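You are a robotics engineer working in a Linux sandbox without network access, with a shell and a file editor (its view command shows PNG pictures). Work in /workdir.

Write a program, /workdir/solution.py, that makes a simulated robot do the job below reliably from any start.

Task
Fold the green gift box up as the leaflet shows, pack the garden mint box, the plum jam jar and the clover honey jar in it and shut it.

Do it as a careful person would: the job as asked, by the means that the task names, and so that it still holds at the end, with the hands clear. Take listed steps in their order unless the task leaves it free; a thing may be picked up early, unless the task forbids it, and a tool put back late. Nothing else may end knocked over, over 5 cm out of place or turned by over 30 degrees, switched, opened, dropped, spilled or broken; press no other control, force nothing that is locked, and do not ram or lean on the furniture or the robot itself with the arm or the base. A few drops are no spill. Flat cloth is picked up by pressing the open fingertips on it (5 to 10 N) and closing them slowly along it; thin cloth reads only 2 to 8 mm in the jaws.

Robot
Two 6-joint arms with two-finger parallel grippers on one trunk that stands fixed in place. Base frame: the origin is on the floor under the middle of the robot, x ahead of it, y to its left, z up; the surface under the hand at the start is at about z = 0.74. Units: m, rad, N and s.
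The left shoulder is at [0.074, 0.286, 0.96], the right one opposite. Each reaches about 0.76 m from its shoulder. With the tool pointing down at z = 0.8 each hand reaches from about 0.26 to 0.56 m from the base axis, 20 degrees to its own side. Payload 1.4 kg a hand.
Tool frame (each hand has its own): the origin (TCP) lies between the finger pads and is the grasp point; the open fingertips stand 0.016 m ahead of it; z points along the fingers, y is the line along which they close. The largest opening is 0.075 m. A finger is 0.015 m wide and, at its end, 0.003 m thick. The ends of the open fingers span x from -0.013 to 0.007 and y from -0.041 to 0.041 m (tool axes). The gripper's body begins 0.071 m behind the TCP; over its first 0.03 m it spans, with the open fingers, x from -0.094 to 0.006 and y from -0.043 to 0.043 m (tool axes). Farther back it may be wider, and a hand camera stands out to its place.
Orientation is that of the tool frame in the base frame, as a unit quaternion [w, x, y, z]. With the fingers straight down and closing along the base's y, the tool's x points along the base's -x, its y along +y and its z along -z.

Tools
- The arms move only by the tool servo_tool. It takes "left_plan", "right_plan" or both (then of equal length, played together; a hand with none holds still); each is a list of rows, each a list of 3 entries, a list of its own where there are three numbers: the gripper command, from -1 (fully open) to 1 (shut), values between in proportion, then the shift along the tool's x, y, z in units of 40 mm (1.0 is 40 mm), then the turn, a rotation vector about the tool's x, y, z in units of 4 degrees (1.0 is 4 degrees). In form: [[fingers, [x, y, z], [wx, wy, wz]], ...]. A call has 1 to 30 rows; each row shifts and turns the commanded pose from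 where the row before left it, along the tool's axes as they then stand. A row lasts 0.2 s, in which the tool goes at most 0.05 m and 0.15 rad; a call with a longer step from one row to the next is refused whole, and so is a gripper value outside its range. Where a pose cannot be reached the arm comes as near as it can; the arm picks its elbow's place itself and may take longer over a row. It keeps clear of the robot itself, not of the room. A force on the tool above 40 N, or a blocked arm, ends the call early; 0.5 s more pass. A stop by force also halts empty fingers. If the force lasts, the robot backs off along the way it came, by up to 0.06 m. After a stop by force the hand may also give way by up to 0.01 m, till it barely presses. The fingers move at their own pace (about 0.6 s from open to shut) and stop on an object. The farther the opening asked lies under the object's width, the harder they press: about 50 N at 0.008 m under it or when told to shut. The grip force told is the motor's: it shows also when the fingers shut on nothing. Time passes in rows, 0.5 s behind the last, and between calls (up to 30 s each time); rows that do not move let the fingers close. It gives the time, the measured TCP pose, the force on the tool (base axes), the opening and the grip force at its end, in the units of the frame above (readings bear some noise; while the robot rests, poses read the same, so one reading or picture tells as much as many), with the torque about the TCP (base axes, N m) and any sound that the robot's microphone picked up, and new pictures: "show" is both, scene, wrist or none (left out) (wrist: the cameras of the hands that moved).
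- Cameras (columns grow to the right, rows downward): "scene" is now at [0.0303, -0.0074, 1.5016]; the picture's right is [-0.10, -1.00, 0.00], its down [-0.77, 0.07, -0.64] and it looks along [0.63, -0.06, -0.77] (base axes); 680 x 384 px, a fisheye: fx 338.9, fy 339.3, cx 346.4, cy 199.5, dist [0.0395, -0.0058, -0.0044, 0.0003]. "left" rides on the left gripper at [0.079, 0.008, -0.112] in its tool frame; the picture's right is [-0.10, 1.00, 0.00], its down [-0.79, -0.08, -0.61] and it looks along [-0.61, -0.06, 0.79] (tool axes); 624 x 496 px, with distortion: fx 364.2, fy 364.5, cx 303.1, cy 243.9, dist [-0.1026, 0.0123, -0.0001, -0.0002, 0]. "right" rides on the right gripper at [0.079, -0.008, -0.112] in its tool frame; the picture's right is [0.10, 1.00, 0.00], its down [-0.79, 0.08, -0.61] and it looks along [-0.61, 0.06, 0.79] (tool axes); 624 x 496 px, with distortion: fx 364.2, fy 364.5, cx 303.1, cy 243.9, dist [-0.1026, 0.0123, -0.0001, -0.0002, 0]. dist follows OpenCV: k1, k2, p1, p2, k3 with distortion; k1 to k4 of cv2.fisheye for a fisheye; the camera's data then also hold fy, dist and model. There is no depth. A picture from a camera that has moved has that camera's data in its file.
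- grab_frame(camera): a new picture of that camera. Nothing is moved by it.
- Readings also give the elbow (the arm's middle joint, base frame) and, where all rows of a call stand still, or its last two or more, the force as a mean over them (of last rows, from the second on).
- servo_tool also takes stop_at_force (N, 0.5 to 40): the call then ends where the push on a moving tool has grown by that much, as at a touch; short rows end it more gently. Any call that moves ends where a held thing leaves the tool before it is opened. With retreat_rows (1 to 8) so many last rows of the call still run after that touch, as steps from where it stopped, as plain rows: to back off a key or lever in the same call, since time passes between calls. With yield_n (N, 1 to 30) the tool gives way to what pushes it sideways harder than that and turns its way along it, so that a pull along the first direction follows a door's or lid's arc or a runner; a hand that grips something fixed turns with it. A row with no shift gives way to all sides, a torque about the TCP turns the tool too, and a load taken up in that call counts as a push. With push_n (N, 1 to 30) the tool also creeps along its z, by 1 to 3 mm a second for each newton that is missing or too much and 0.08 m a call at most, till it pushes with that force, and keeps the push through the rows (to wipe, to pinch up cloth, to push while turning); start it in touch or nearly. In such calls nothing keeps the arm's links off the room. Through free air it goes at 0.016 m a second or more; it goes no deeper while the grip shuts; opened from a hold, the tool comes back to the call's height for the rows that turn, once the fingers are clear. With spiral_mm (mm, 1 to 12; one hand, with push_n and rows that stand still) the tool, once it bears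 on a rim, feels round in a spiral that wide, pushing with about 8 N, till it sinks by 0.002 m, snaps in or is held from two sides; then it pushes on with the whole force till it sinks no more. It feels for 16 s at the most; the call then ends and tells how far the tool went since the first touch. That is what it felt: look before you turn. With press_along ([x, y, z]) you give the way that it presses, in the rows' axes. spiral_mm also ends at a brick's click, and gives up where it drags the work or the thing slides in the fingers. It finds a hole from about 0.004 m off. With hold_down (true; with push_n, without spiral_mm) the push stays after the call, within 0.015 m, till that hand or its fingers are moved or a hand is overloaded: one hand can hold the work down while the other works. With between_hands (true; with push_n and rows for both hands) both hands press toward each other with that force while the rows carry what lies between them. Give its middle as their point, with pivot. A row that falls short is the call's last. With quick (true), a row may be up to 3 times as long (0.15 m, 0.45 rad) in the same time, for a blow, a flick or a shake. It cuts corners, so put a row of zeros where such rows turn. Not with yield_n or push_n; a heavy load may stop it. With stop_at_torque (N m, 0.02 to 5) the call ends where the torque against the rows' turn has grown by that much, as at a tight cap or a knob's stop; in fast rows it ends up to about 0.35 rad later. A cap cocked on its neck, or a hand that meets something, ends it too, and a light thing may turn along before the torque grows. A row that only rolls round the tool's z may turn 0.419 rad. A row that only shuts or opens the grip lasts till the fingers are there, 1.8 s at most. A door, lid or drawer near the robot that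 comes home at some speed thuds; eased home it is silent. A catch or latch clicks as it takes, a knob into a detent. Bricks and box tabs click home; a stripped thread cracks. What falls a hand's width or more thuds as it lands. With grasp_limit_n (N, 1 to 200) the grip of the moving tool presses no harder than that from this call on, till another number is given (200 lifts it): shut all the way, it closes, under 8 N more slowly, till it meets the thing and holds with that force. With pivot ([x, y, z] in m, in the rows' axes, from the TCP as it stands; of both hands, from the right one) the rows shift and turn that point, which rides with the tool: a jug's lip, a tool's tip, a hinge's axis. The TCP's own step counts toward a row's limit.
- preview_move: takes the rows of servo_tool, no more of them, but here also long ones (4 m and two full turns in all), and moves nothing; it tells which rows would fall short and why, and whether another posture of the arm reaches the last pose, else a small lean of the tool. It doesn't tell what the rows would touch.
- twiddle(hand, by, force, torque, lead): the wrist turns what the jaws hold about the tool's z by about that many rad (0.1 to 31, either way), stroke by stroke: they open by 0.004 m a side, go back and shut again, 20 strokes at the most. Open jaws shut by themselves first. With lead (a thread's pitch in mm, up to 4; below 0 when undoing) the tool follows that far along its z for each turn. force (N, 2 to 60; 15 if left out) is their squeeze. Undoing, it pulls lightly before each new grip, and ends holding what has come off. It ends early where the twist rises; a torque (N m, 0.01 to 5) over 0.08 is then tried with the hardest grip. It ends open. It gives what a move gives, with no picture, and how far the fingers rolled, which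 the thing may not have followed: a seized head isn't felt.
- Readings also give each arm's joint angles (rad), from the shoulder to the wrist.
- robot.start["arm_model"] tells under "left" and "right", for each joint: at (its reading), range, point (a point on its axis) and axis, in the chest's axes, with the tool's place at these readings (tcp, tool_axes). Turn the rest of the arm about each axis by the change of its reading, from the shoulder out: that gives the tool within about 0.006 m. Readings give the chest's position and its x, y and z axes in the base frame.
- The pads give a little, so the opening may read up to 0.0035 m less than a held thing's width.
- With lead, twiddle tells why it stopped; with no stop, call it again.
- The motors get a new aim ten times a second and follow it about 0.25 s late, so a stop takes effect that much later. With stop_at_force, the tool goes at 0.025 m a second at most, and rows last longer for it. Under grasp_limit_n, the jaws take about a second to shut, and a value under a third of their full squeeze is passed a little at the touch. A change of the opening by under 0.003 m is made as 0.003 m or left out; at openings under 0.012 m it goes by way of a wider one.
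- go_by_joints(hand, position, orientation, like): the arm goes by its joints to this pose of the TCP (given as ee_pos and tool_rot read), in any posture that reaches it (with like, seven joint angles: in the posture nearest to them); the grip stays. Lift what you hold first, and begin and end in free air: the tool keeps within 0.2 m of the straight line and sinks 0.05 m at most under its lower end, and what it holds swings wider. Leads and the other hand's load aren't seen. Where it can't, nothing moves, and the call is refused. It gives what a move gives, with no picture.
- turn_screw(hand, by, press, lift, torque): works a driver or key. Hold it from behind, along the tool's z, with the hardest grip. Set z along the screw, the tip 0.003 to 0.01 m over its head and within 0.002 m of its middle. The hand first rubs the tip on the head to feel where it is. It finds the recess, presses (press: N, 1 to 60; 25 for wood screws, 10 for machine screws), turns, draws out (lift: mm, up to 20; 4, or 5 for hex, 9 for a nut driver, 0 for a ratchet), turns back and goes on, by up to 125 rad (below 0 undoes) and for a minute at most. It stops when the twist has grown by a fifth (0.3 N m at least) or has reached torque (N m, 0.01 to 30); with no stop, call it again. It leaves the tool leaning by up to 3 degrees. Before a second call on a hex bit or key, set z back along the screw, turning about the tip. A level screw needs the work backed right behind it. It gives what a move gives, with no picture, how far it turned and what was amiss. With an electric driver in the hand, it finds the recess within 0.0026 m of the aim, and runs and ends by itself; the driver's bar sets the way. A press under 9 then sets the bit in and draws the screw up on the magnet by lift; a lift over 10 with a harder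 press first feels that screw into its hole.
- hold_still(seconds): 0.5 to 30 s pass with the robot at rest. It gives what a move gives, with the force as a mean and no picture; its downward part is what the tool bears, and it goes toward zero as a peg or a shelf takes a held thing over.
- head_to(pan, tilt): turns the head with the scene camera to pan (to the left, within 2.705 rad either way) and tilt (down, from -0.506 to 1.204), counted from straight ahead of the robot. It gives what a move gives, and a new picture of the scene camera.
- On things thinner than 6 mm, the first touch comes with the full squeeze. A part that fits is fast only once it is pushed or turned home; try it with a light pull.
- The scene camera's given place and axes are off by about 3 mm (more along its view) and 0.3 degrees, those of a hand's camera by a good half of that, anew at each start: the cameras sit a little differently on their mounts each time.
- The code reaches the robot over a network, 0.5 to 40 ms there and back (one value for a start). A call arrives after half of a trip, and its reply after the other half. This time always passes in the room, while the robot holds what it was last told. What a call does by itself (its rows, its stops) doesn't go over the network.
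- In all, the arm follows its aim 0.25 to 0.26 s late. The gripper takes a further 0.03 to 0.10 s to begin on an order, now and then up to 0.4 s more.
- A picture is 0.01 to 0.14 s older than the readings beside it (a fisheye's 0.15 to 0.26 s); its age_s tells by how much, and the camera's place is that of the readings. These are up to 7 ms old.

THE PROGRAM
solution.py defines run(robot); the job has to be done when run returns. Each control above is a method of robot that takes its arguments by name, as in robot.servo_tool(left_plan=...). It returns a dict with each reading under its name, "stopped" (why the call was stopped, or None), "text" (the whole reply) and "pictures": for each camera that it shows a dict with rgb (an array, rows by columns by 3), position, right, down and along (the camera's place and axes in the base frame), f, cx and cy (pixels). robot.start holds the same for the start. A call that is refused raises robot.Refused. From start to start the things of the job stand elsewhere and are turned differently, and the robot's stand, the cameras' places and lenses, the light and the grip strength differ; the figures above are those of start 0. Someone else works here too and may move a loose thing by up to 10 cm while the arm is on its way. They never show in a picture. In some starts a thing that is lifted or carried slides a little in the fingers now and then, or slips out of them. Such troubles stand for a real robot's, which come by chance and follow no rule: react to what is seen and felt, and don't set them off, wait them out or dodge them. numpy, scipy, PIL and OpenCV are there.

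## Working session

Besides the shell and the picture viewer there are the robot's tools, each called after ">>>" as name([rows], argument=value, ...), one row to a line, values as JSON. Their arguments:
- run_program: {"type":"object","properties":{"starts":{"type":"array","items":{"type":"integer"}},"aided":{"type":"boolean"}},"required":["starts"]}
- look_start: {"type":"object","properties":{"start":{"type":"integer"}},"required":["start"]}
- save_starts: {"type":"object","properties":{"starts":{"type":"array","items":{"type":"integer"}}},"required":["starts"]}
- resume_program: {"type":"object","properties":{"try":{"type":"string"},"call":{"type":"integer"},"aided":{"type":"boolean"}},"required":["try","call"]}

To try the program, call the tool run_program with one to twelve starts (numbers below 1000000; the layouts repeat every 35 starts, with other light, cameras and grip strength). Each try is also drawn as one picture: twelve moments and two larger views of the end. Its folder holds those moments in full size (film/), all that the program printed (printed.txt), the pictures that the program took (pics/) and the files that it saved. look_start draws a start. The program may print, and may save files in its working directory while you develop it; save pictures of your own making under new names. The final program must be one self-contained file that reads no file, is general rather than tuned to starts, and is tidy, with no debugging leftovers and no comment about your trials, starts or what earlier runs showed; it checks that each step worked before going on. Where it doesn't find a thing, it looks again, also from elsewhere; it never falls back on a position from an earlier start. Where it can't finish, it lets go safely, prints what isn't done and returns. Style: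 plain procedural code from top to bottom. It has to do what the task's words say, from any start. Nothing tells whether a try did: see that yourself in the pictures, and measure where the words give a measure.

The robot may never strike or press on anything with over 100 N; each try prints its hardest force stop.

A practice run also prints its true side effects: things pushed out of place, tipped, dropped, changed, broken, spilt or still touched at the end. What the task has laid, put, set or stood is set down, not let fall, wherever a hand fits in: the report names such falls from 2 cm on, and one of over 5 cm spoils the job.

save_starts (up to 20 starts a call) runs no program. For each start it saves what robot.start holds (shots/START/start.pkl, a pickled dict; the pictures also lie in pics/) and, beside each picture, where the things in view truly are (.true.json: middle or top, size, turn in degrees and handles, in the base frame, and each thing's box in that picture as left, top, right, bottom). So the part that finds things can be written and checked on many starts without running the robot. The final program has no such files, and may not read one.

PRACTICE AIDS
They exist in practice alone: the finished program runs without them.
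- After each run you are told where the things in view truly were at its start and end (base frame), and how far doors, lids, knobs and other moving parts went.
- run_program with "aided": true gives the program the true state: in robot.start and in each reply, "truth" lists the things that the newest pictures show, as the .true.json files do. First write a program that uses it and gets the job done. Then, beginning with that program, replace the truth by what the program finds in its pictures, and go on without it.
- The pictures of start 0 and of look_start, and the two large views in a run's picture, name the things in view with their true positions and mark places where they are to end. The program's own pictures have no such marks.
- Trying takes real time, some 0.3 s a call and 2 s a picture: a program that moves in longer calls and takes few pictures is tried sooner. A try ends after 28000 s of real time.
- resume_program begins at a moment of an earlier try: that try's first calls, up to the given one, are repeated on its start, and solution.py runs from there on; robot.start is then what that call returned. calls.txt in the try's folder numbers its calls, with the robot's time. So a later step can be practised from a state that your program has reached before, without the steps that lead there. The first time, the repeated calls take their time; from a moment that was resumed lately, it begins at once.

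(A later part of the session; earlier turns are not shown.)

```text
truly, at the end (base frame, m): green gift box middle [0.418, 0.17, 0.741], turned -86.0 degrees; garden mint box middle [0.412, 0.13, 0.756], turned 4.0 degrees; clover honey jar middle [0.401, 0.21, 0.762], turned -58.0 degrees; green gift box left wall top middle [0.411, 0.265, 0.805], turned to 87.5 degrees (shut 90.0, open 0.0); green gift box left outer wall middle [0.411, 0.269, 0.773], turned to 89.6 degrees (shut 90.0, open 0.0); green gift box left lid wing middle [0.412, 0.258, 0.779], turned to 89.1 degrees (shut 90.0, open 0.0); green gift box left inner wall middle [0.411, 0.262, 0.774], turned to 91.8 degrees (shut 90.0, open 0.0); green gift box lid middle [0.418, 0.17, 0.802], turned to 91.1 degrees (shut 90.0, open 0.0); green gift box front wall middle [0.358, 0.166, 0.773], turned to 89.2 degrees (shut 90.0, open 0.0); green gift box tuck flap middle [0.361, 0.167, 0.772], turned to 88.5 degrees (shut 90.0, open 0.0); preserves tray middle [0.531, -0.208, 0.745], turned -49.0 degrees; green gift box right wall top middle [0.424, 0.075, 0.805], turned to 87.2 degrees (shut 90.0, open 0.0)
truly, parts that move: green gift box right front ear turns from 90 (shut) to 0 (open) degrees: -0 at the start, -46.5 to 156.9 on the way, 89.5 at the end; green gift box right outer wall turns from 90 (shut) to 0 (open) degrees: -0 at the start, -0 to 90.4 on the way, 89.6 at the end; green gift box right wall top turns from 90 (shut) to 0 (open) degrees: 0 at the start, -0.9 to 89.9 on the way, 87.2 at the end; green gift box front wall turns from 90 (shut) to 0 (open) degrees: 0 at the start, 0 to 151.9 on the way, 89.2 at the end; green gift box right inner wall turns from 90 (shut) to 0 (open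) degrees: 0 at the start, 0 to 139.6 on the way, 92.1 at the end; green gift box right back ear turns from 90 (shut) to 0 (open) degrees: 0 at the start, 0 to 149.3 on the way, 89.5 at the end; green gift box back wall turns from 90 (shut) to 0 (open) degrees: -0 at the start, -0.1 to 91.2 on the way, 91.2 at the end; green gift box left front ear turns from 90 (shut) to 0 (open) degrees: -0 at the start, -47.5 to 154.4 on the way, 89.5 at the end
The box is folded, packed and shut.

start 127: the program ran to its end; ended at 1384 s after 1175 calls; force stops 1, the hardest at 40 N; side effects: none; picture: runs/111_start127/film.png
truly, at the start (base frame, m): green gift box middle [0.391, 0.318, 0.741], turned -124.0 degrees; garden mint box middle [0.277, -0.127, 0.758], turned 128.0 degrees; green gift box inside top [0.394, 0.316, 0.743], turned -124.0 degrees; plum jam jar middle [0.409, -0.026, 0.764], turned 128.0 degrees; clover honey jar middle [0.343, -0.076, 0.764], turned 128.0 degrees; green gift box right front ear middle [0.249, 0.268, 0.741], turned to -0.0 degrees (shut 90.0, open 0.0); green gift box right outer wall middle [0.318, 0.21, 0.741], turned to -0.0 degrees (shut 90.0, open 0.0); green gift box right wall top middle [0.298, 0.181, 0.741], turned to 0.0 degrees (shut 90.0, open 0.0); green gift box front wall middle [0.316, 0.368, 0.741], turned to 0.0 degrees (shut 90.0, open 0.0); green gift box right inner wall middle [0.279, 0.153, 0.741], turned to 0.0 degrees (shut 90.0, open 0.0); green gift box right back ear middle [0.397, 0.167, 0.741], turned to 0.0 degrees (shut 90.0, open 0.0); green gift box back wall middle [0.466, 0.267, 0.741], turned to -0.0 degrees (shut 90.0, open 0.0); green gift box left front ear middle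 [0.385, 0.468, 0.741], turned to -0.0 degrees (shut 90.0, open 0.0); green gift box right lid wing middle [0.478, 0.125, 0.741], turned to 0.0 degrees (shut 90.0, open 0.0); green gift box left outer wall middle [0.464, 0.425, 0.741], turned to -0.0 degrees (shut 90.0, open 0.0); green gift box lid middle [0.539, 0.217, 0.741], turned to -0.0 degrees (shut 90.0, open 0.0)
truly, at the end (base frame, m): green gift box middle [0.413, 0.17, 0.741], turned -88.0 degrees; garden mint box middle [0.427, 0.131, 0.756], turned -179.0 degrees; clover honey jar middle [0.402, 0.21, 0.762], turned 91.0 degrees; green gift box left wall top middle [0.409, 0.265, 0.805], turned to 87.7 degrees (shut 90.0, open 0.0); green gift box left outer wall middle [0.409, 0.268, 0.773], turned to 89.6 degrees (shut 90.0, open 0.0); green gift box left lid wing middle [0.41, 0.253, 0.779], turned to 99.7 degrees (shut 90.0, open 0.0); green gift box lid middle [0.413, 0.17, 0.802], turned to 91.3 degrees (shut 90.0, open 0.0); green gift box front wall middle [0.353, 0.168, 0.773], turned to 89.4 degrees (shut 90.0, open 0.0); green gift box right wall top middle [0.416, 0.075, 0.805], turned to 86.2 degrees (shut 90.0, open 0.0); preserves tray middle [0.339, -0.091, 0.745], turned 129.0 degrees; green gift box right inner wall middle [0.416, 0.079, 0.774], turned to 93.1 degrees (shut 90.0, open 0.0); green gift box right front ear middle [0.383, 0.074, 0.772], turned to 89.5 degrees (shut 90.0, open 0.0)
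truly, parts that move: green gift box right front ear turns from 90 (shut) to 0 (open) degrees: -0 at the start, -28.8 to 156 on the way, 89.5 at the end; green gift box right outer wall turns from 90 (shut) to 0 (open) degrees: -0 at the start, -0 to 90.4 on the way, 89.6 at the end; green gift box right wall top turns from 90 (shut) to 0 (open) degrees: 0 at the start, -0.7 to 89.6 on the way, 86.2 at the end; green gift box front wall turns from 90 (shut) to 0 (open) degrees: 0 at the start, 0 to 147.3 on the way, 89.4 at the end; green gift box right inner wall turns from 90 (shut) to 0 (open) degrees: 0 at the start, 0 to 139.8 on the way, 93.1 at the end; green gift box right back ear turns from 90 (shut) to 0 (open) degrees: 0 at the start, 0 to 149.3 on the way, 89.5 at the end; green gift box back wall turns from 90 (shut) to 0 (open) degrees: -0 at the start, -0.2 to 91.3 on the way, 91 at the end; green gift box left front ear turns from 90 (shut) to 0 (open) degrees: -0 at the start, -28.8 to 154.2 on the way, 89.5 at the end
Trying again, as a move was cut short
Trying again, as the left wall is not between the jaws
The box is folded, packed and shut.

start 131: the program ran to its end; ended at 1316 s after 1069 calls; force stops 0; side effects: none; picture: runs/111_start131/film.png
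truly, at the start (base frame, m): green gift box middle [0.489, 0.353, 0.741], turned -135.0 degrees; garden mint box middle [0.372, 0.013, 0.758], turned 56.0 degrees; green gift box inside top [0.492, 0.35, 0.743], turned -135.0 degrees; plum jam jar middle [0.51, -0.08, 0.764], turned 56.0 degrees; clover honey jar middle [0.441, -0.033, 0.764], turned 56.0 degrees; green gift box right front ear middle [0.341, 0.329, 0.741], turned to -0.0 degrees (shut 90.0, open 0.0); green gift box right wall top middle [0.374, 0.235, 0.741], turned to 0.0 degrees (shut 90.0, open 0.0); green gift box right inner wall middle [0.35, 0.211, 0.741], turned to 0.0 degrees (shut 90.0, open 0.0); green gift box right outer wall middle [0.398, 0.26, 0.741], turned to -0.0 degrees (shut 90.0, open 0.0); green gift box front wall middle [0.425, 0.416, 0.741], turned to 0.0 degrees (shut 90.0, open 0.0); green gift box right back ear middle [0.468, 0.204, 0.741], turned to 0.0 degrees (shut 90.0, open 0.0); green gift box back wall middle [0.554, 0.289, 0.741], turned to -0.0 degrees (shut 90.0, open 0.0); green gift box left front ear middle [0.511, 0.502, 0.741], turned to -0.0 degrees (shut 90.0, open 0.0); green gift box right lid wing middle [0.54, 0.148, 0.741], turned to 0.0 degrees (shut 90.0, open 0.0); green gift box left outer wall middle [0.581, 0.445, 0.741], turned to -0.0 degrees (shut 90.0, open 0.0); green gift box lid middle [0.617, 0.227, 0.741], turned to -0.0 degrees (shut 90.0, open 0.0)
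truly, at the end (base frame, m): green gift box middle [0.409, 0.239, 0.741], turned -86.0 degrees; garden mint box middle [0.416, 0.198, 0.756], turned 3.0 degrees; green gift box inside top [0.413, 0.239, 0.743], turned -86.0 degrees; clover honey jar middle [0.398, 0.277, 0.762], turned 53.0 degrees; green gift box left wall top middle [0.403, 0.334, 0.805], turned to 87.9 degrees (shut 90.0, open 0.0); green gift box left outer wall middle [0.402, 0.337, 0.773], turned to 89.6 degrees (shut 90.0, open 0.0); green gift box left lid wing middle [0.404, 0.326, 0.779], turned to 89.1 degrees (shut 90.0, open 0.0); green gift box left inner wall middle [0.403, 0.33, 0.774], turned to 91.5 degrees (shut 90.0, open 0.0); green gift box lid middle [0.41, 0.239, 0.802], turned to 91.1 degrees (shut 90.0, open 0.0); green gift box front wall middle [0.35, 0.234, 0.773], turned to 89.2 degrees (shut 90.0, open 0.0); green gift box tuck flap middle [0.353, 0.235, 0.772], turned to 88.5 degrees (shut 90.0, open 0.0); green gift box right wall top middle [0.416, 0.144, 0.805], turned to 87.2 degrees (shut 90.0, open 0.0); green gift box right inner wall middle [0.416, 0.147, 0.774], turned to 92.1 degrees (shut 90.0, open 0.0); green gift box right outer wall middle [0.416, 0.14, 0.773], turned to 89.6 degrees (shut 90.0, open 0.0)
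truly, parts that move: green gift box right front ear turns from 90 (shut) to 0 (open) degrees: -0 at the start, -60.3 to 157 on the way, 89.5 at the end; green gift box right wall top turns from 90 (shut) to 0 (open) degrees: 0 at the start, -0.6 to 90.1 on the way, 87.2 at the end; green gift box right inner wall turns from 90 (shut) to 0 (open) degrees: 0 at the start, 0 to 140.2 on the way, 92.1 at the end; green gift box right outer wall turns from 90 (shut) to 0 (open) degrees: -0 at the start, -0.1 to 90.4 on the way, 89.6 at the end; green gift box front wall turns from 90 (shut) to 0 (open) degrees: 0 at the start, 0 to 155.6 on the way, 89.2 at the end; green gift box right back ear turns from 90 (shut) to 0 (open) degrees: 0 at the start, 0 to 149 on the way, 89.5 at the end; green gift box back wall turns from 90 (shut) to 0 (open) degrees: -0 at the start, -0.1 to 91.2 on the way, 91.2 at the end; green gift box left front ear turns from 90 (shut) to 0 (open) degrees: -0 at the start, -60.3 to 155.2 on the way, 89.5 at the end
The box is folded, packed and shut.

start 134: the program ran to its end; ended at 974 s after 756 calls; force stops 0; side effects: none; picture: runs/111_start134/film.png
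truly, at the start (base frame, m): green gift box middle [0.492, 0.094, 0.741], turned -66.0 degrees; garden mint box middle [0.549, -0.234, 0.758], turned -75.0 degrees; green gift box inside top [0.496, 0.096, 0.743], turned -66.0 degrees; plum jam jar middle [0.388, -0.277, 0.764], turned -75.0 degrees; clover honey jar middle [0.469, -0.255, 0.764], turned -75.0 degrees; preserves tray middle [0.47, -0.255, 0.745], turned -75.0 degrees; green gift box front wall middle [0.409, 0.058, 0.741], turned to 0.0 degrees (shut 90.0, open 0.0); green gift box left front ear middle [0.362, 0.17, 0.741], turned to -0.0 degrees (shut 90.0, open 0.0); green gift box right front ear middle [0.459, -0.052, 0.741], turned to -0.0 degrees (shut 90.0, open 0.0); green gift box left outer wall middle [0.44, 0.213, 0.741], turned to -0.0 degrees (shut 90.0, open 0.0); green gift box left wall top middle [0.426, 0.245, 0.741], turned to 0.0 degrees (shut 90.0, open 0.0); green gift box right inner wall middle [0.572, -0.088, 0.741], turned to 0.0 degrees (shut 90.0, open 0.0); green gift box right wall top middle [0.558, -0.057, 0.741], turned to 0.0 degrees (shut 90.0, open 0.0); green gift box left inner wall middle [0.413, 0.277, 0.741], turned to 0.0 degrees (shut 90.0, open 0.0); green gift box right outer wall middle [0.544, -0.025, 0.741], turned to -0.0 degrees (shut 90.0, open 0.0); green gift box back wall middle [0.575, 0.131, 0.741], turned to -0.0 degrees (shut 90.0, open 0.0)
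truly, at the end (base frame, m): green gift box middle [0.385, 0.114, 0.741], turned -82.0 degrees; garden mint box middle [0.551, -0.258, 0.758], turned -76.0 degrees; green gift box inside top [0.389, 0.115, 0.743], turned -82.0 degrees; plum jam jar middle [0.39, -0.298, 0.764], turned -76.0 degrees; clover honey jar middle [0.471, -0.278, 0.764], turned -76.0 degrees; green gift box left lid wing middle [0.433, 0.232, 0.863], turned to -3.3 degrees (shut 90.0, open 0.0); green gift box left wall top middle [0.372, 0.209, 0.805], turned to 88.7 degrees (shut 90.0, open 0.0); green gift box left front ear middle [0.339, 0.204, 0.772], turned to 89.5 degrees (shut 90.0, open 0.0); green gift box left inner wall middle [0.373, 0.205, 0.774], turned to 90.7 degrees (shut 90.0, open 0.0); green gift box left back ear middle [0.405, 0.213, 0.772], turned to 89.5 degrees (shut 90.0, open 0.0); green gift box tuck flap middle [0.45, 0.123, 0.947], turned to -1.2 degrees (shut 90.0, open 0.0); preserves tray middle [0.473, -0.278, 0.745], turned -76.0 degrees; green gift box lid middle [0.447, 0.123, 0.862], turned to -1.0 degrees (shut 90.0, open 0.0); green gift box front wall middle [0.327, 0.106, 0.773], turned to 89.2 degrees (shut 90.0, open 0.0); green gift box back wall middle [0.444, 0.123, 0.773], turned to 89.2 degrees (shut 90.0, open 0.0)
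truly, parts that move: green gift box front wall turns from 90 (shut) to 0 (open) degrees: 0 at the start, 0 to 158.9 on the way, 89.2 at the end; green gift box left front ear turns from 90 (shut) to 0 (open) degrees: -0 at the start, -71.2 to 155.1 on the way, 89.5 at the end; green gift box right front ear turns from 90 (shut) to 0 (open) degrees: -0 at the start, -71.2 to 154.2 on the way, 89.5 at the end; green gift box left outer wall turns from 90 (shut) to 0 (open) degrees: -0 at the start, -0 to 90.5 on the way, 89.6 at the end; green gift box left wall top turns from 90 (shut) to 0 (open) degrees: 0 at the start, -1.5 to 89.2 on the way, 88.7 at the end; green gift box right inner wall turns from 90 (shut) to 0 (open) degrees: 0 at the start, 0 to 138.1 on the way, 90.2 at the end; green gift box right wall top turns from 90 (shut) to 0 (open) degrees: 0 at the start, -3.1 to 91.6 on the way, 89.2 at the end; green gift box left inner wall turns from 90 (shut) to 0 (open) degrees: 0 at the start, 0 to 138.8 on the way, 90.7 at the end
Trying again, as a place is out of the right arm's reach
Trying again, as a place is out of the right arm's reach
Stopped, as a place is out of the right arm's reach. Not done: packing the gifts, folding the wings, shutting the lid, tidying up.

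start 138: the program ran to its end; ended at 1286 s after 1023 calls; force stops 0; side effects: none; picture: runs/111_start138/film.png
truly, at the start (base frame, m): green gift box middle [0.472, 0.288, 0.741], turned -99.0 degrees; garden mint box middle [0.355, -0.197, 0.758], turned 94.0 degrees; green gift box inside top [0.476, 0.287, 0.743], turned -99.0 degrees; plum jam jar middle [0.521, -0.187, 0.764], turned 94.0 degrees; clover honey jar middle [0.438, -0.192, 0.764], turned 94.0 degrees; green gift box right front ear middle [0.365, 0.183, 0.741], turned to -0.0 degrees (shut 90.0, open 0.0); green gift box front wall middle [0.383, 0.303, 0.741], turned to 0.0 degrees (shut 90.0, open 0.0); green gift box right outer wall middle [0.452, 0.16, 0.741], turned to -0.0 degrees (shut 90.0, open 0.0); green gift box right wall top middle [0.446, 0.125, 0.741], turned to 0.0 degrees (shut 90.0, open 0.0); green gift box right inner wall middle [0.441, 0.092, 0.741], turned to 0.0 degrees (shut 90.0, open 0.0); green gift box left front ear middle [0.404, 0.422, 0.741], turned to -0.0 degrees (shut 90.0, open 0.0); green gift box right back ear middle [0.541, 0.154, 0.741], turned to 0.0 degrees (shut 90.0, open 0.0); green gift box back wall middle [0.562, 0.274, 0.741], turned to -0.0 degrees (shut 90.0, open 0.0); green gift box left outer wall middle [0.493, 0.416, 0.741], turned to -0.0 degrees (shut 90.0, open 0.0); preserves tray middle [0.436, -0.192, 0.745], turned 94.0 degrees; green gift box left wall top middle [0.499, 0.451, 0.741], turned to 0.0 degrees (shut 90.0, open 0.0)
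truly, at the end (base frame, m): green gift box middle [0.414, 0.169, 0.741], turned -86.0 degrees; garden mint box middle [0.42, 0.128, 0.756], turned 4.0 degrees; clover honey jar middle [0.397, 0.21, 0.762], turned 86.0 degrees; green gift box left wall top middle [0.407, 0.264, 0.805], turned to 87.3 degrees (shut 90.0, open 0.0); green gift box left outer wall middle [0.407, 0.268, 0.773], turned to 89.6 degrees (shut 90.0, open 0.0); green gift box left inner wall middle [0.407, 0.261, 0.774], turned to 92.1 degrees (shut 90.0, open 0.0); green gift box left lid wing middle [0.408, 0.254, 0.779], turned to 96.0 degrees (shut 90.0, open 0.0); green gift box lid middle [0.414, 0.169, 0.802], turned to 91.1 degrees (shut 90.0, open 0.0); green gift box front wall middle [0.354, 0.165, 0.773], turned to 89.2 degrees (shut 90.0, open 0.0); green gift box tuck flap middle [0.357, 0.165, 0.772], turned to 88.5 degrees (shut 90.0, open 0.0); preserves tray middle [0.437, -0.205, 0.745], turned 93.0 degrees; green gift box right wall top middle [0.421, 0.074, 0.805], turned to 87.7 degrees (shut 90.0, open 0.0); green gift box right inner wall middle [0.42, 0.078, 0.774], turned to 91.7 degrees (shut 90.0, open 0.0); green gift box right outer wall middle [0.421, 0.071, 0.773], turned to 89.6 degrees (shut 90.0, open 0.0)
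truly, parts that move: green gift box right front ear turns from 90 (shut) to 0 (open) degrees: -0 at the start, -27.9 to 155.1 on the way, 89.5 at the end; green gift box front wall turns from 90 (shut) to 0 (open) degrees: 0 at the start, 0 to 146.8 on the way, 89.2 at the end; green gift box right outer wall turns from 90 (shut) to 0 (open) degrees: -0 at the start, -0.1 to 90.4 on the way, 89.6 at the end; green gift box right wall top turns from 90 (shut) to 0 (open) degrees: 0 at the start, -1.5 to 91.1 on the way, 87.7 at the end; green gift box right inner wall turns from 90 (shut) to 0 (open) degrees: 0 at the start, -0.1 to 139.7 on the way, 91.7 at the end; green gift box left front ear turns from 90 (shut) to 0 (open) degrees: -0 at the start, -27.9 to 155 on the way, 89.5 at the end; green gift box right back ear turns from 90 (shut) to 0 (open) degrees: 0 at the start, 0 to 149 on the way, 89.5 at the end; green gift box back wall turns from 90 (shut) to 0 (open) degrees: -0 at the start, -0.2 to 91.2 on the way, 91.2 at the end
The box is folded, packed and shut.

start 139: the program ran to its end; ended at 1301 s after 1070 calls; force stops 0; side effects: none; picture: runs/111_start139/film.png
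truly, at the start (base frame, m): green gift box middle [0.336, 0.217, 0.741], turned -63.0 degrees; garden mint box middle [0.375, -0.201, 0.758], turned 110.0 degrees; green gift box inside top [0.34, 0.219, 0.743], turned -63.0 degrees; plum jam jar middle [0.531, -0.144, 0.764], turned 110.0 degrees; clover honey jar middle [0.453, -0.172, 0.764], turned 110.0 degrees; green gift box front wall middle [0.256, 0.176, 0.741], turned to 0.0 degrees (shut 90.0, open 0.0); green gift box right front ear middle [0.312, 0.069, 0.741], turned to -0.0 degrees (shut 90.0, open 0.0); green gift box right outer wall middle [0.395, 0.101, 0.741], turned to -0.0 degrees (shut 90.0, open 0.0); green gift box right wall top middle [0.411, 0.07, 0.741], turned to 0.0 degrees (shut 90.0, open 0.0); green gift box back wall middle [0.417, 0.258, 0.741], turned to -0.0 degrees (shut 90.0, open 0.0); green gift box right inner wall middle [0.426, 0.039, 0.741], turned to 0.0 degrees (shut 90.0, open 0.0); green gift box right back ear middle [0.471, 0.149, 0.741], turned to 0.0 degrees (shut 90.0, open 0.0); green gift box left front ear middle [0.202, 0.285, 0.741], turned to -0.0 degrees (shut 90.0, open 0.0); green gift box left outer wall middle [0.278, 0.333, 0.741], turned to -0.0 degrees (shut 90.0, open 0.0); green gift box left wall top middle [0.262, 0.364, 0.741], turned to 0.0 degrees (shut 90.0, open 0.0); green gift box left back ear middle [0.361, 0.365, 0.741], turned to 0.0 degrees (shut 90.0, open 0.0)
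truly, at the end (base frame, m): green gift box middle [0.413, 0.16, 0.741], turned -88.0 degrees; garden mint box middle [0.424, 0.121, 0.756], turned -175.0 degrees; clover honey jar middle [0.402, 0.202, 0.762], turned 99.0 degrees; green gift box left wall top middle [0.409, 0.255, 0.805], turned to 86.8 degrees (shut 90.0, open 0.0); green gift box left outer wall middle [0.409, 0.259, 0.773], turned to 89.6 degrees (shut 90.0, open 0.0); green gift box left lid wing middle [0.41, 0.248, 0.779], turned to 89.1 degrees (shut 90.0, open 0.0); green gift box left inner wall middle [0.409, 0.252, 0.774], turned to 92.5 degrees (shut 90.0, open 0.0); green gift box lid middle [0.413, 0.16, 0.802], turned to 91.1 degrees (shut 90.0, open 0.0); green gift box front wall middle [0.353, 0.158, 0.773], turned to 89.2 degrees (shut 90.0, open 0.0); green gift box tuck flap middle [0.356, 0.158, 0.772], turned to 88.5 degrees (shut 90.0, open 0.0); preserves tray middle [0.453, -0.196, 0.745], turned 111.0 degrees; green gift box right wall top middle [0.416, 0.065, 0.805], turned to 87.6 degrees (shut 90.0, open 0.0); green gift box right inner wall middle [0.416, 0.069, 0.774], turned to 91.8 degrees (shut 90.0, open 0.0)
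truly, parts that move: green gift box front wall turns from 90 (shut) to 0 (open) degrees: 0 at the start, 0 to 147.6 on the way, 89.2 at the end; green gift box right front ear turns from 90 (shut) to 0 (open) degrees: -0 at the start, -29.9 to 156.3 on the way, 89.5 at the end; green gift box right outer wall turns from 90 (shut) to 0 (open) degrees: -0 at the start, -0 to 90.4 on the way, 89.6 at the end; green gift box right wall top turns from 90 (shut) to 0 (open) degrees: 0 at the start, -0.9 to 90.7 on the way, 87.6 at the end; green gift box back wall turns from 90 (shut) to 0 (open) degrees: -0 at the start, -0.1 to 91.3 on the way, 91.2 at the end; green gift box right inner wall turns from 90 (shut) to 0 (open) degrees: 0 at the start, -0.1 to 139.1 on the way, 91.8 at the end; green gift box right back ear turns from 90 (shut) to 0 (open) degrees: 0 at the start, 0 to 149.2 on the way, 89.5 at the end; green gift box left front ear turns from 90 (shut) to 0 (open) degrees: -0 at the start, -29.9 to 154.5 on the way, 89.5 at the end
The box is folded, packed and shut.

start 145: the program ran to its end; ended at 1285 s after 1091 calls; force stops 0; side effects: none; picture: runs/111_start145/film.png
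truly, at the start (base frame, m): green gift box middle [0.359, 0.138, 0.741], turned -82.0 degrees; garden mint box middle [0.359, -0.195, 0.758], turned 62.0 degrees; green gift box inside top [0.363, 0.138, 0.743], turned -82.0 degrees; plum jam jar middle [0.505, -0.274, 0.764], turned 62.0 degrees; clover honey jar middle [0.432, -0.234, 0.764], turned 62.0 degrees; preserves tray middle [0.43, -0.233, 0.745], turned 62.0 degrees; green gift box front wall middle [0.27, 0.125, 0.741], turned to 0.0 degrees (shut 90.0, open 0.0); green gift box right inner wall middle [0.388, -0.06, 0.741], turned to 0.0 degrees (shut 90.0, open 0.0); green gift box right front ear middle [0.288, 0.005, 0.741], turned to -0.0 degrees (shut 90.0, open 0.0); green gift box right wall top middle [0.383, -0.026, 0.741], turned to 0.0 degrees (shut 90.0, open 0.0); green gift box right outer wall middle [0.378, 0.009, 0.741], turned to -0.0 degrees (shut 90.0, open 0.0); green gift box left front ear middle [0.253, 0.245, 0.741], turned to -0.0 degrees (shut 90.0, open 0.0); green gift box left outer wall middle [0.34, 0.266, 0.741], turned to -0.0 degrees (shut 90.0, open 0.0); green gift box back wall middle [0.449, 0.151, 0.741], turned to -0.0 degrees (shut 90.0, open 0.0); green gift box right back ear middle [0.465, 0.03, 0.741], turned to 0.0 degrees (shut 90.0, open 0.0); green gift box left wall top middle [0.335, 0.301, 0.741], turned to 0.0 degrees (shut 90.0, open 0.0)
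truly, at the end (base frame, m): green gift box middle [0.409, 0.166, 0.741], turned -87.0 degrees; garden mint box middle [0.414, 0.123, 0.756], turned 2.0 degrees; clover honey jar middle [0.396, 0.204, 0.762], turned 60.0 degrees; green gift box left wall top middle [0.404, 0.261, 0.805], turned to 87.6 degrees (shut 90.0, open 0.0); green gift box left outer wall middle [0.404, 0.264, 0.773], turned to 89.6 degrees (shut 90.0, open 0.0); green gift box left lid wing middle [0.405, 0.25, 0.779], turned to 95.8 degrees (shut 90.0, open 0.0); preserves tray middle [0.433, -0.235, 0.745], turned 64.0 degrees; green gift box lid middle [0.409, 0.166, 0.802], turned to 91.1 degrees (shut 90.0, open 0.0); green gift box front wall middle [0.349, 0.163, 0.773], turned to 89.2 degrees (shut 90.0, open 0.0); green gift box tuck flap middle [0.352, 0.163, 0.772], turned to 88.5 degrees (shut 90.0, open 0.0); green gift box right wall top middle [0.413, 0.071, 0.805], turned to 85.8 degrees (shut 90.0, open 0.0); green gift box right inner wall middle [0.413, 0.075, 0.774], turned to 93.5 degrees (shut 90.0, open 0.0)
truly, parts that move: green gift box front wall turns from 90 (shut) to 0 (open) degrees: 0 at the start, 0 to 144.9 on the way, 89.2 at the end; green gift box right inner wall turns from 90 (shut) to 0 (open) degrees: 0 at the start, 0 to 139.7 on the way, 93.5 at the end; green gift box right front ear turns from 90 (shut) to 0 (open) degrees: -0 at the start, -23.1 to 156.8 on the way, 89.5 at the end; green gift box right wall top turns from 90 (shut) to 0 (open) degrees: 0 at the start, -0.4 to 89 on the way, 85.8 at the end; green gift box right outer wall turns from 90 (shut) to 0 (open) degrees: -0 at the start, -0 to 90.4 on the way, 89.6 at the end;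 green gift box left front ear turns from 90 (shut) to 0 (open) degrees: -0 at the start, -23.1 to 154.4 on the way, 89.5 at the end; green gift box left outer wall turns from 90 (shut) to 0 (open) degrees: -0 at the start, -0 to 90.5 on the way, 89.6 at the end; green gift box back wall turns from 90 (shut) to 0 (open) degrees: -0 at the start, -0.1 to 91.2 on the way, 91.2 at the end
The box is folded, packed and shut.
```

```bash
cd /workdir; ls dev; cat runs/111_start116/printed.txt; ls runs/111_start116/pics | tail -12; tail -15 runs/111_start116/calls.txt | cut -c1-150; wc -l dev/*.py solution.py
```

```text
arm.py
arm0.py
ba.py
base.py
blank0.py
blank1.py
c1.py
c2.py
c3.py
c4.py
c5.py
cal
cam.py
chk.py
cm.py
d1.py
dbg.py
dr.py
ds.py
ed.py
f2.py
feas.py
fin
fl.py
fold.py
fr.py
fr2.py
fr3.py
geo.py
head.txt
hit.py
items.pkl
items.py
items2.pkl
kin.py
lay.py
lg.py
lg2.py
lid.py
lk
log.pkl
main.py
marks.pkl
mk
motion.py
old
ortho.png
out.txt
pin.py
pin2.py
pr
pvx.pkl
see.py
sh.py
sm
st.py
stages.py
sub.py
surv.pkl
t.jpg
t.png
t1.py
t10.py
t11.py
t12.py
t13.py
t14.py
t15.py
t16.py
t17.py
t18.py
t19.py
t2.png
t2.py
t20.py
t21.py
t22.py
t23.py
t24.py
t25.py
t26.py
t27.py
t28.py
t29.py
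t3.py
t30.py
t31.py
t32.py
t33.py
t34.py
t35.py
t36.py
t37.py
t38.py
t39.py
t4.py
t40.py
t41.py
t42.py
t5.py
t6.py
t7.py
t8.py
t9.py
table.py
tabs.py
tq.py
tv.py
v1.py
v2.py
v3.py
v4.py
vis.py
vis0.py
Trying again, as the box is not seen as expected
Trying again, as the box is not seen as expected
Stopped, as the box is not seen as expected. Not done: folding the front ears, raising the back wall and locking the right wall, locking the left wall, packing the gifts, folding the wings, shutting the lid, tidying up.
510_scene.json
510_scene.png
511_left.json
511_left.png
512_right.json
512_right.png
514_scene.json
514_scene.png
515_left.json
515_left.png
523_scene.json
523_scene.png
491 609.5 s preview_move
492 610.6 s servo_tool
493 610.6 s preview_move
494 612.1 s servo_tool
495 612.1 s preview_move
496 613.4 s servo_tool
497 613.4 s preview_move
498 614.5 s servo_tool
499 614.5 s preview_move
500 616.2 s servo_tool
501 617.4 s servo_tool
502 618.9 s servo_tool
503 620.2 s servo_tool
504 621.3 s servo_tool
505 622.2 s servo_tool
   307 dev/arm.py
   234 dev/arm0.py
    71 dev/ba.py
   114 dev/base.py
    82 dev/blank0.py
    22 dev/blank1.py
    26 dev/c1.py
    41 dev/c2.py
     9 dev/c3.py
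    16 dev/c4.py
     9 dev/c5.py
    23 dev/cam.py
    93 dev/chk.py
    13 dev/cm.py
    51 dev/d1.py
    91 dev/dbg.py
    35 dev/dr.py
    17 dev/ds.py
    36 dev/ed.py
    28 dev/f2.py
    44 dev/feas.py
     9 dev/fl.py
   487 dev/fold.py
    24 dev/fr.py
     4 dev/fr2.py
    17 dev/fr3.py
    73 dev/geo.py
    17 dev/hit.py
   219 dev/items.py
    25 dev/kin.py
    26 dev/lay.py
     9 dev/lg.py
     9 dev/lg2.py
   162 dev/lid.py
    27 dev/main.py
   133 dev/motion.py
    18 dev/pin.py
    21 dev/pin2.py
   240 dev/see.py
    20 dev/sh.py
    14 dev/st.py
     1 dev/stages.py
     4 dev/sub.py
    25 dev/t1.py
    26 dev/t10.py
     4 dev/t11.py
    13 dev/t12.py
    13 dev/t13.py
    10 dev/t14.py
     8 dev/t15.py
    28 dev/t16.py
    40 dev/t17.py
     9 dev/t18.py
    24 dev/t19.py
    16 dev/t2.py
     8 dev/t20.py
    15 dev/t21.py
    15 dev/t22.py
     9 dev/t23.py
     9 dev/t24.py
     7 dev/t25.py
    16 dev/t26.py
    18 dev/t27.py
     7 dev/t28.py
     9 dev/t29.py
    11 dev/t3.py
    13 dev/t30.py
    12 dev/t31.py
    12 dev/t32.py
    11 dev/t33.py
    14 dev/t34.py
    16 dev/t35.py
    17 dev/t36.py
     9 dev/t37.py
    16 dev/t38.py
    25 dev/t39.py
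    13 dev/t4.py
    18 dev/t40.py
    15 dev/t41.py
     7 dev/t42.py
    16 dev/t5.py
    12 dev/t6.py
     9 dev/t7.py
    20 dev/t8.py
     7 dev/t9.py
   245 dev/table.py
    18 dev/tabs.py
    11 dev/tq.py
    13 dev/tv.py
    12 dev/v1.py
    39 dev/v2.py
    35 dev/v3.py
    36 dev/v4.py
    31 dev/vis.py
    31 dev/vis0.py
  2170 solution.py
  6164 total
```

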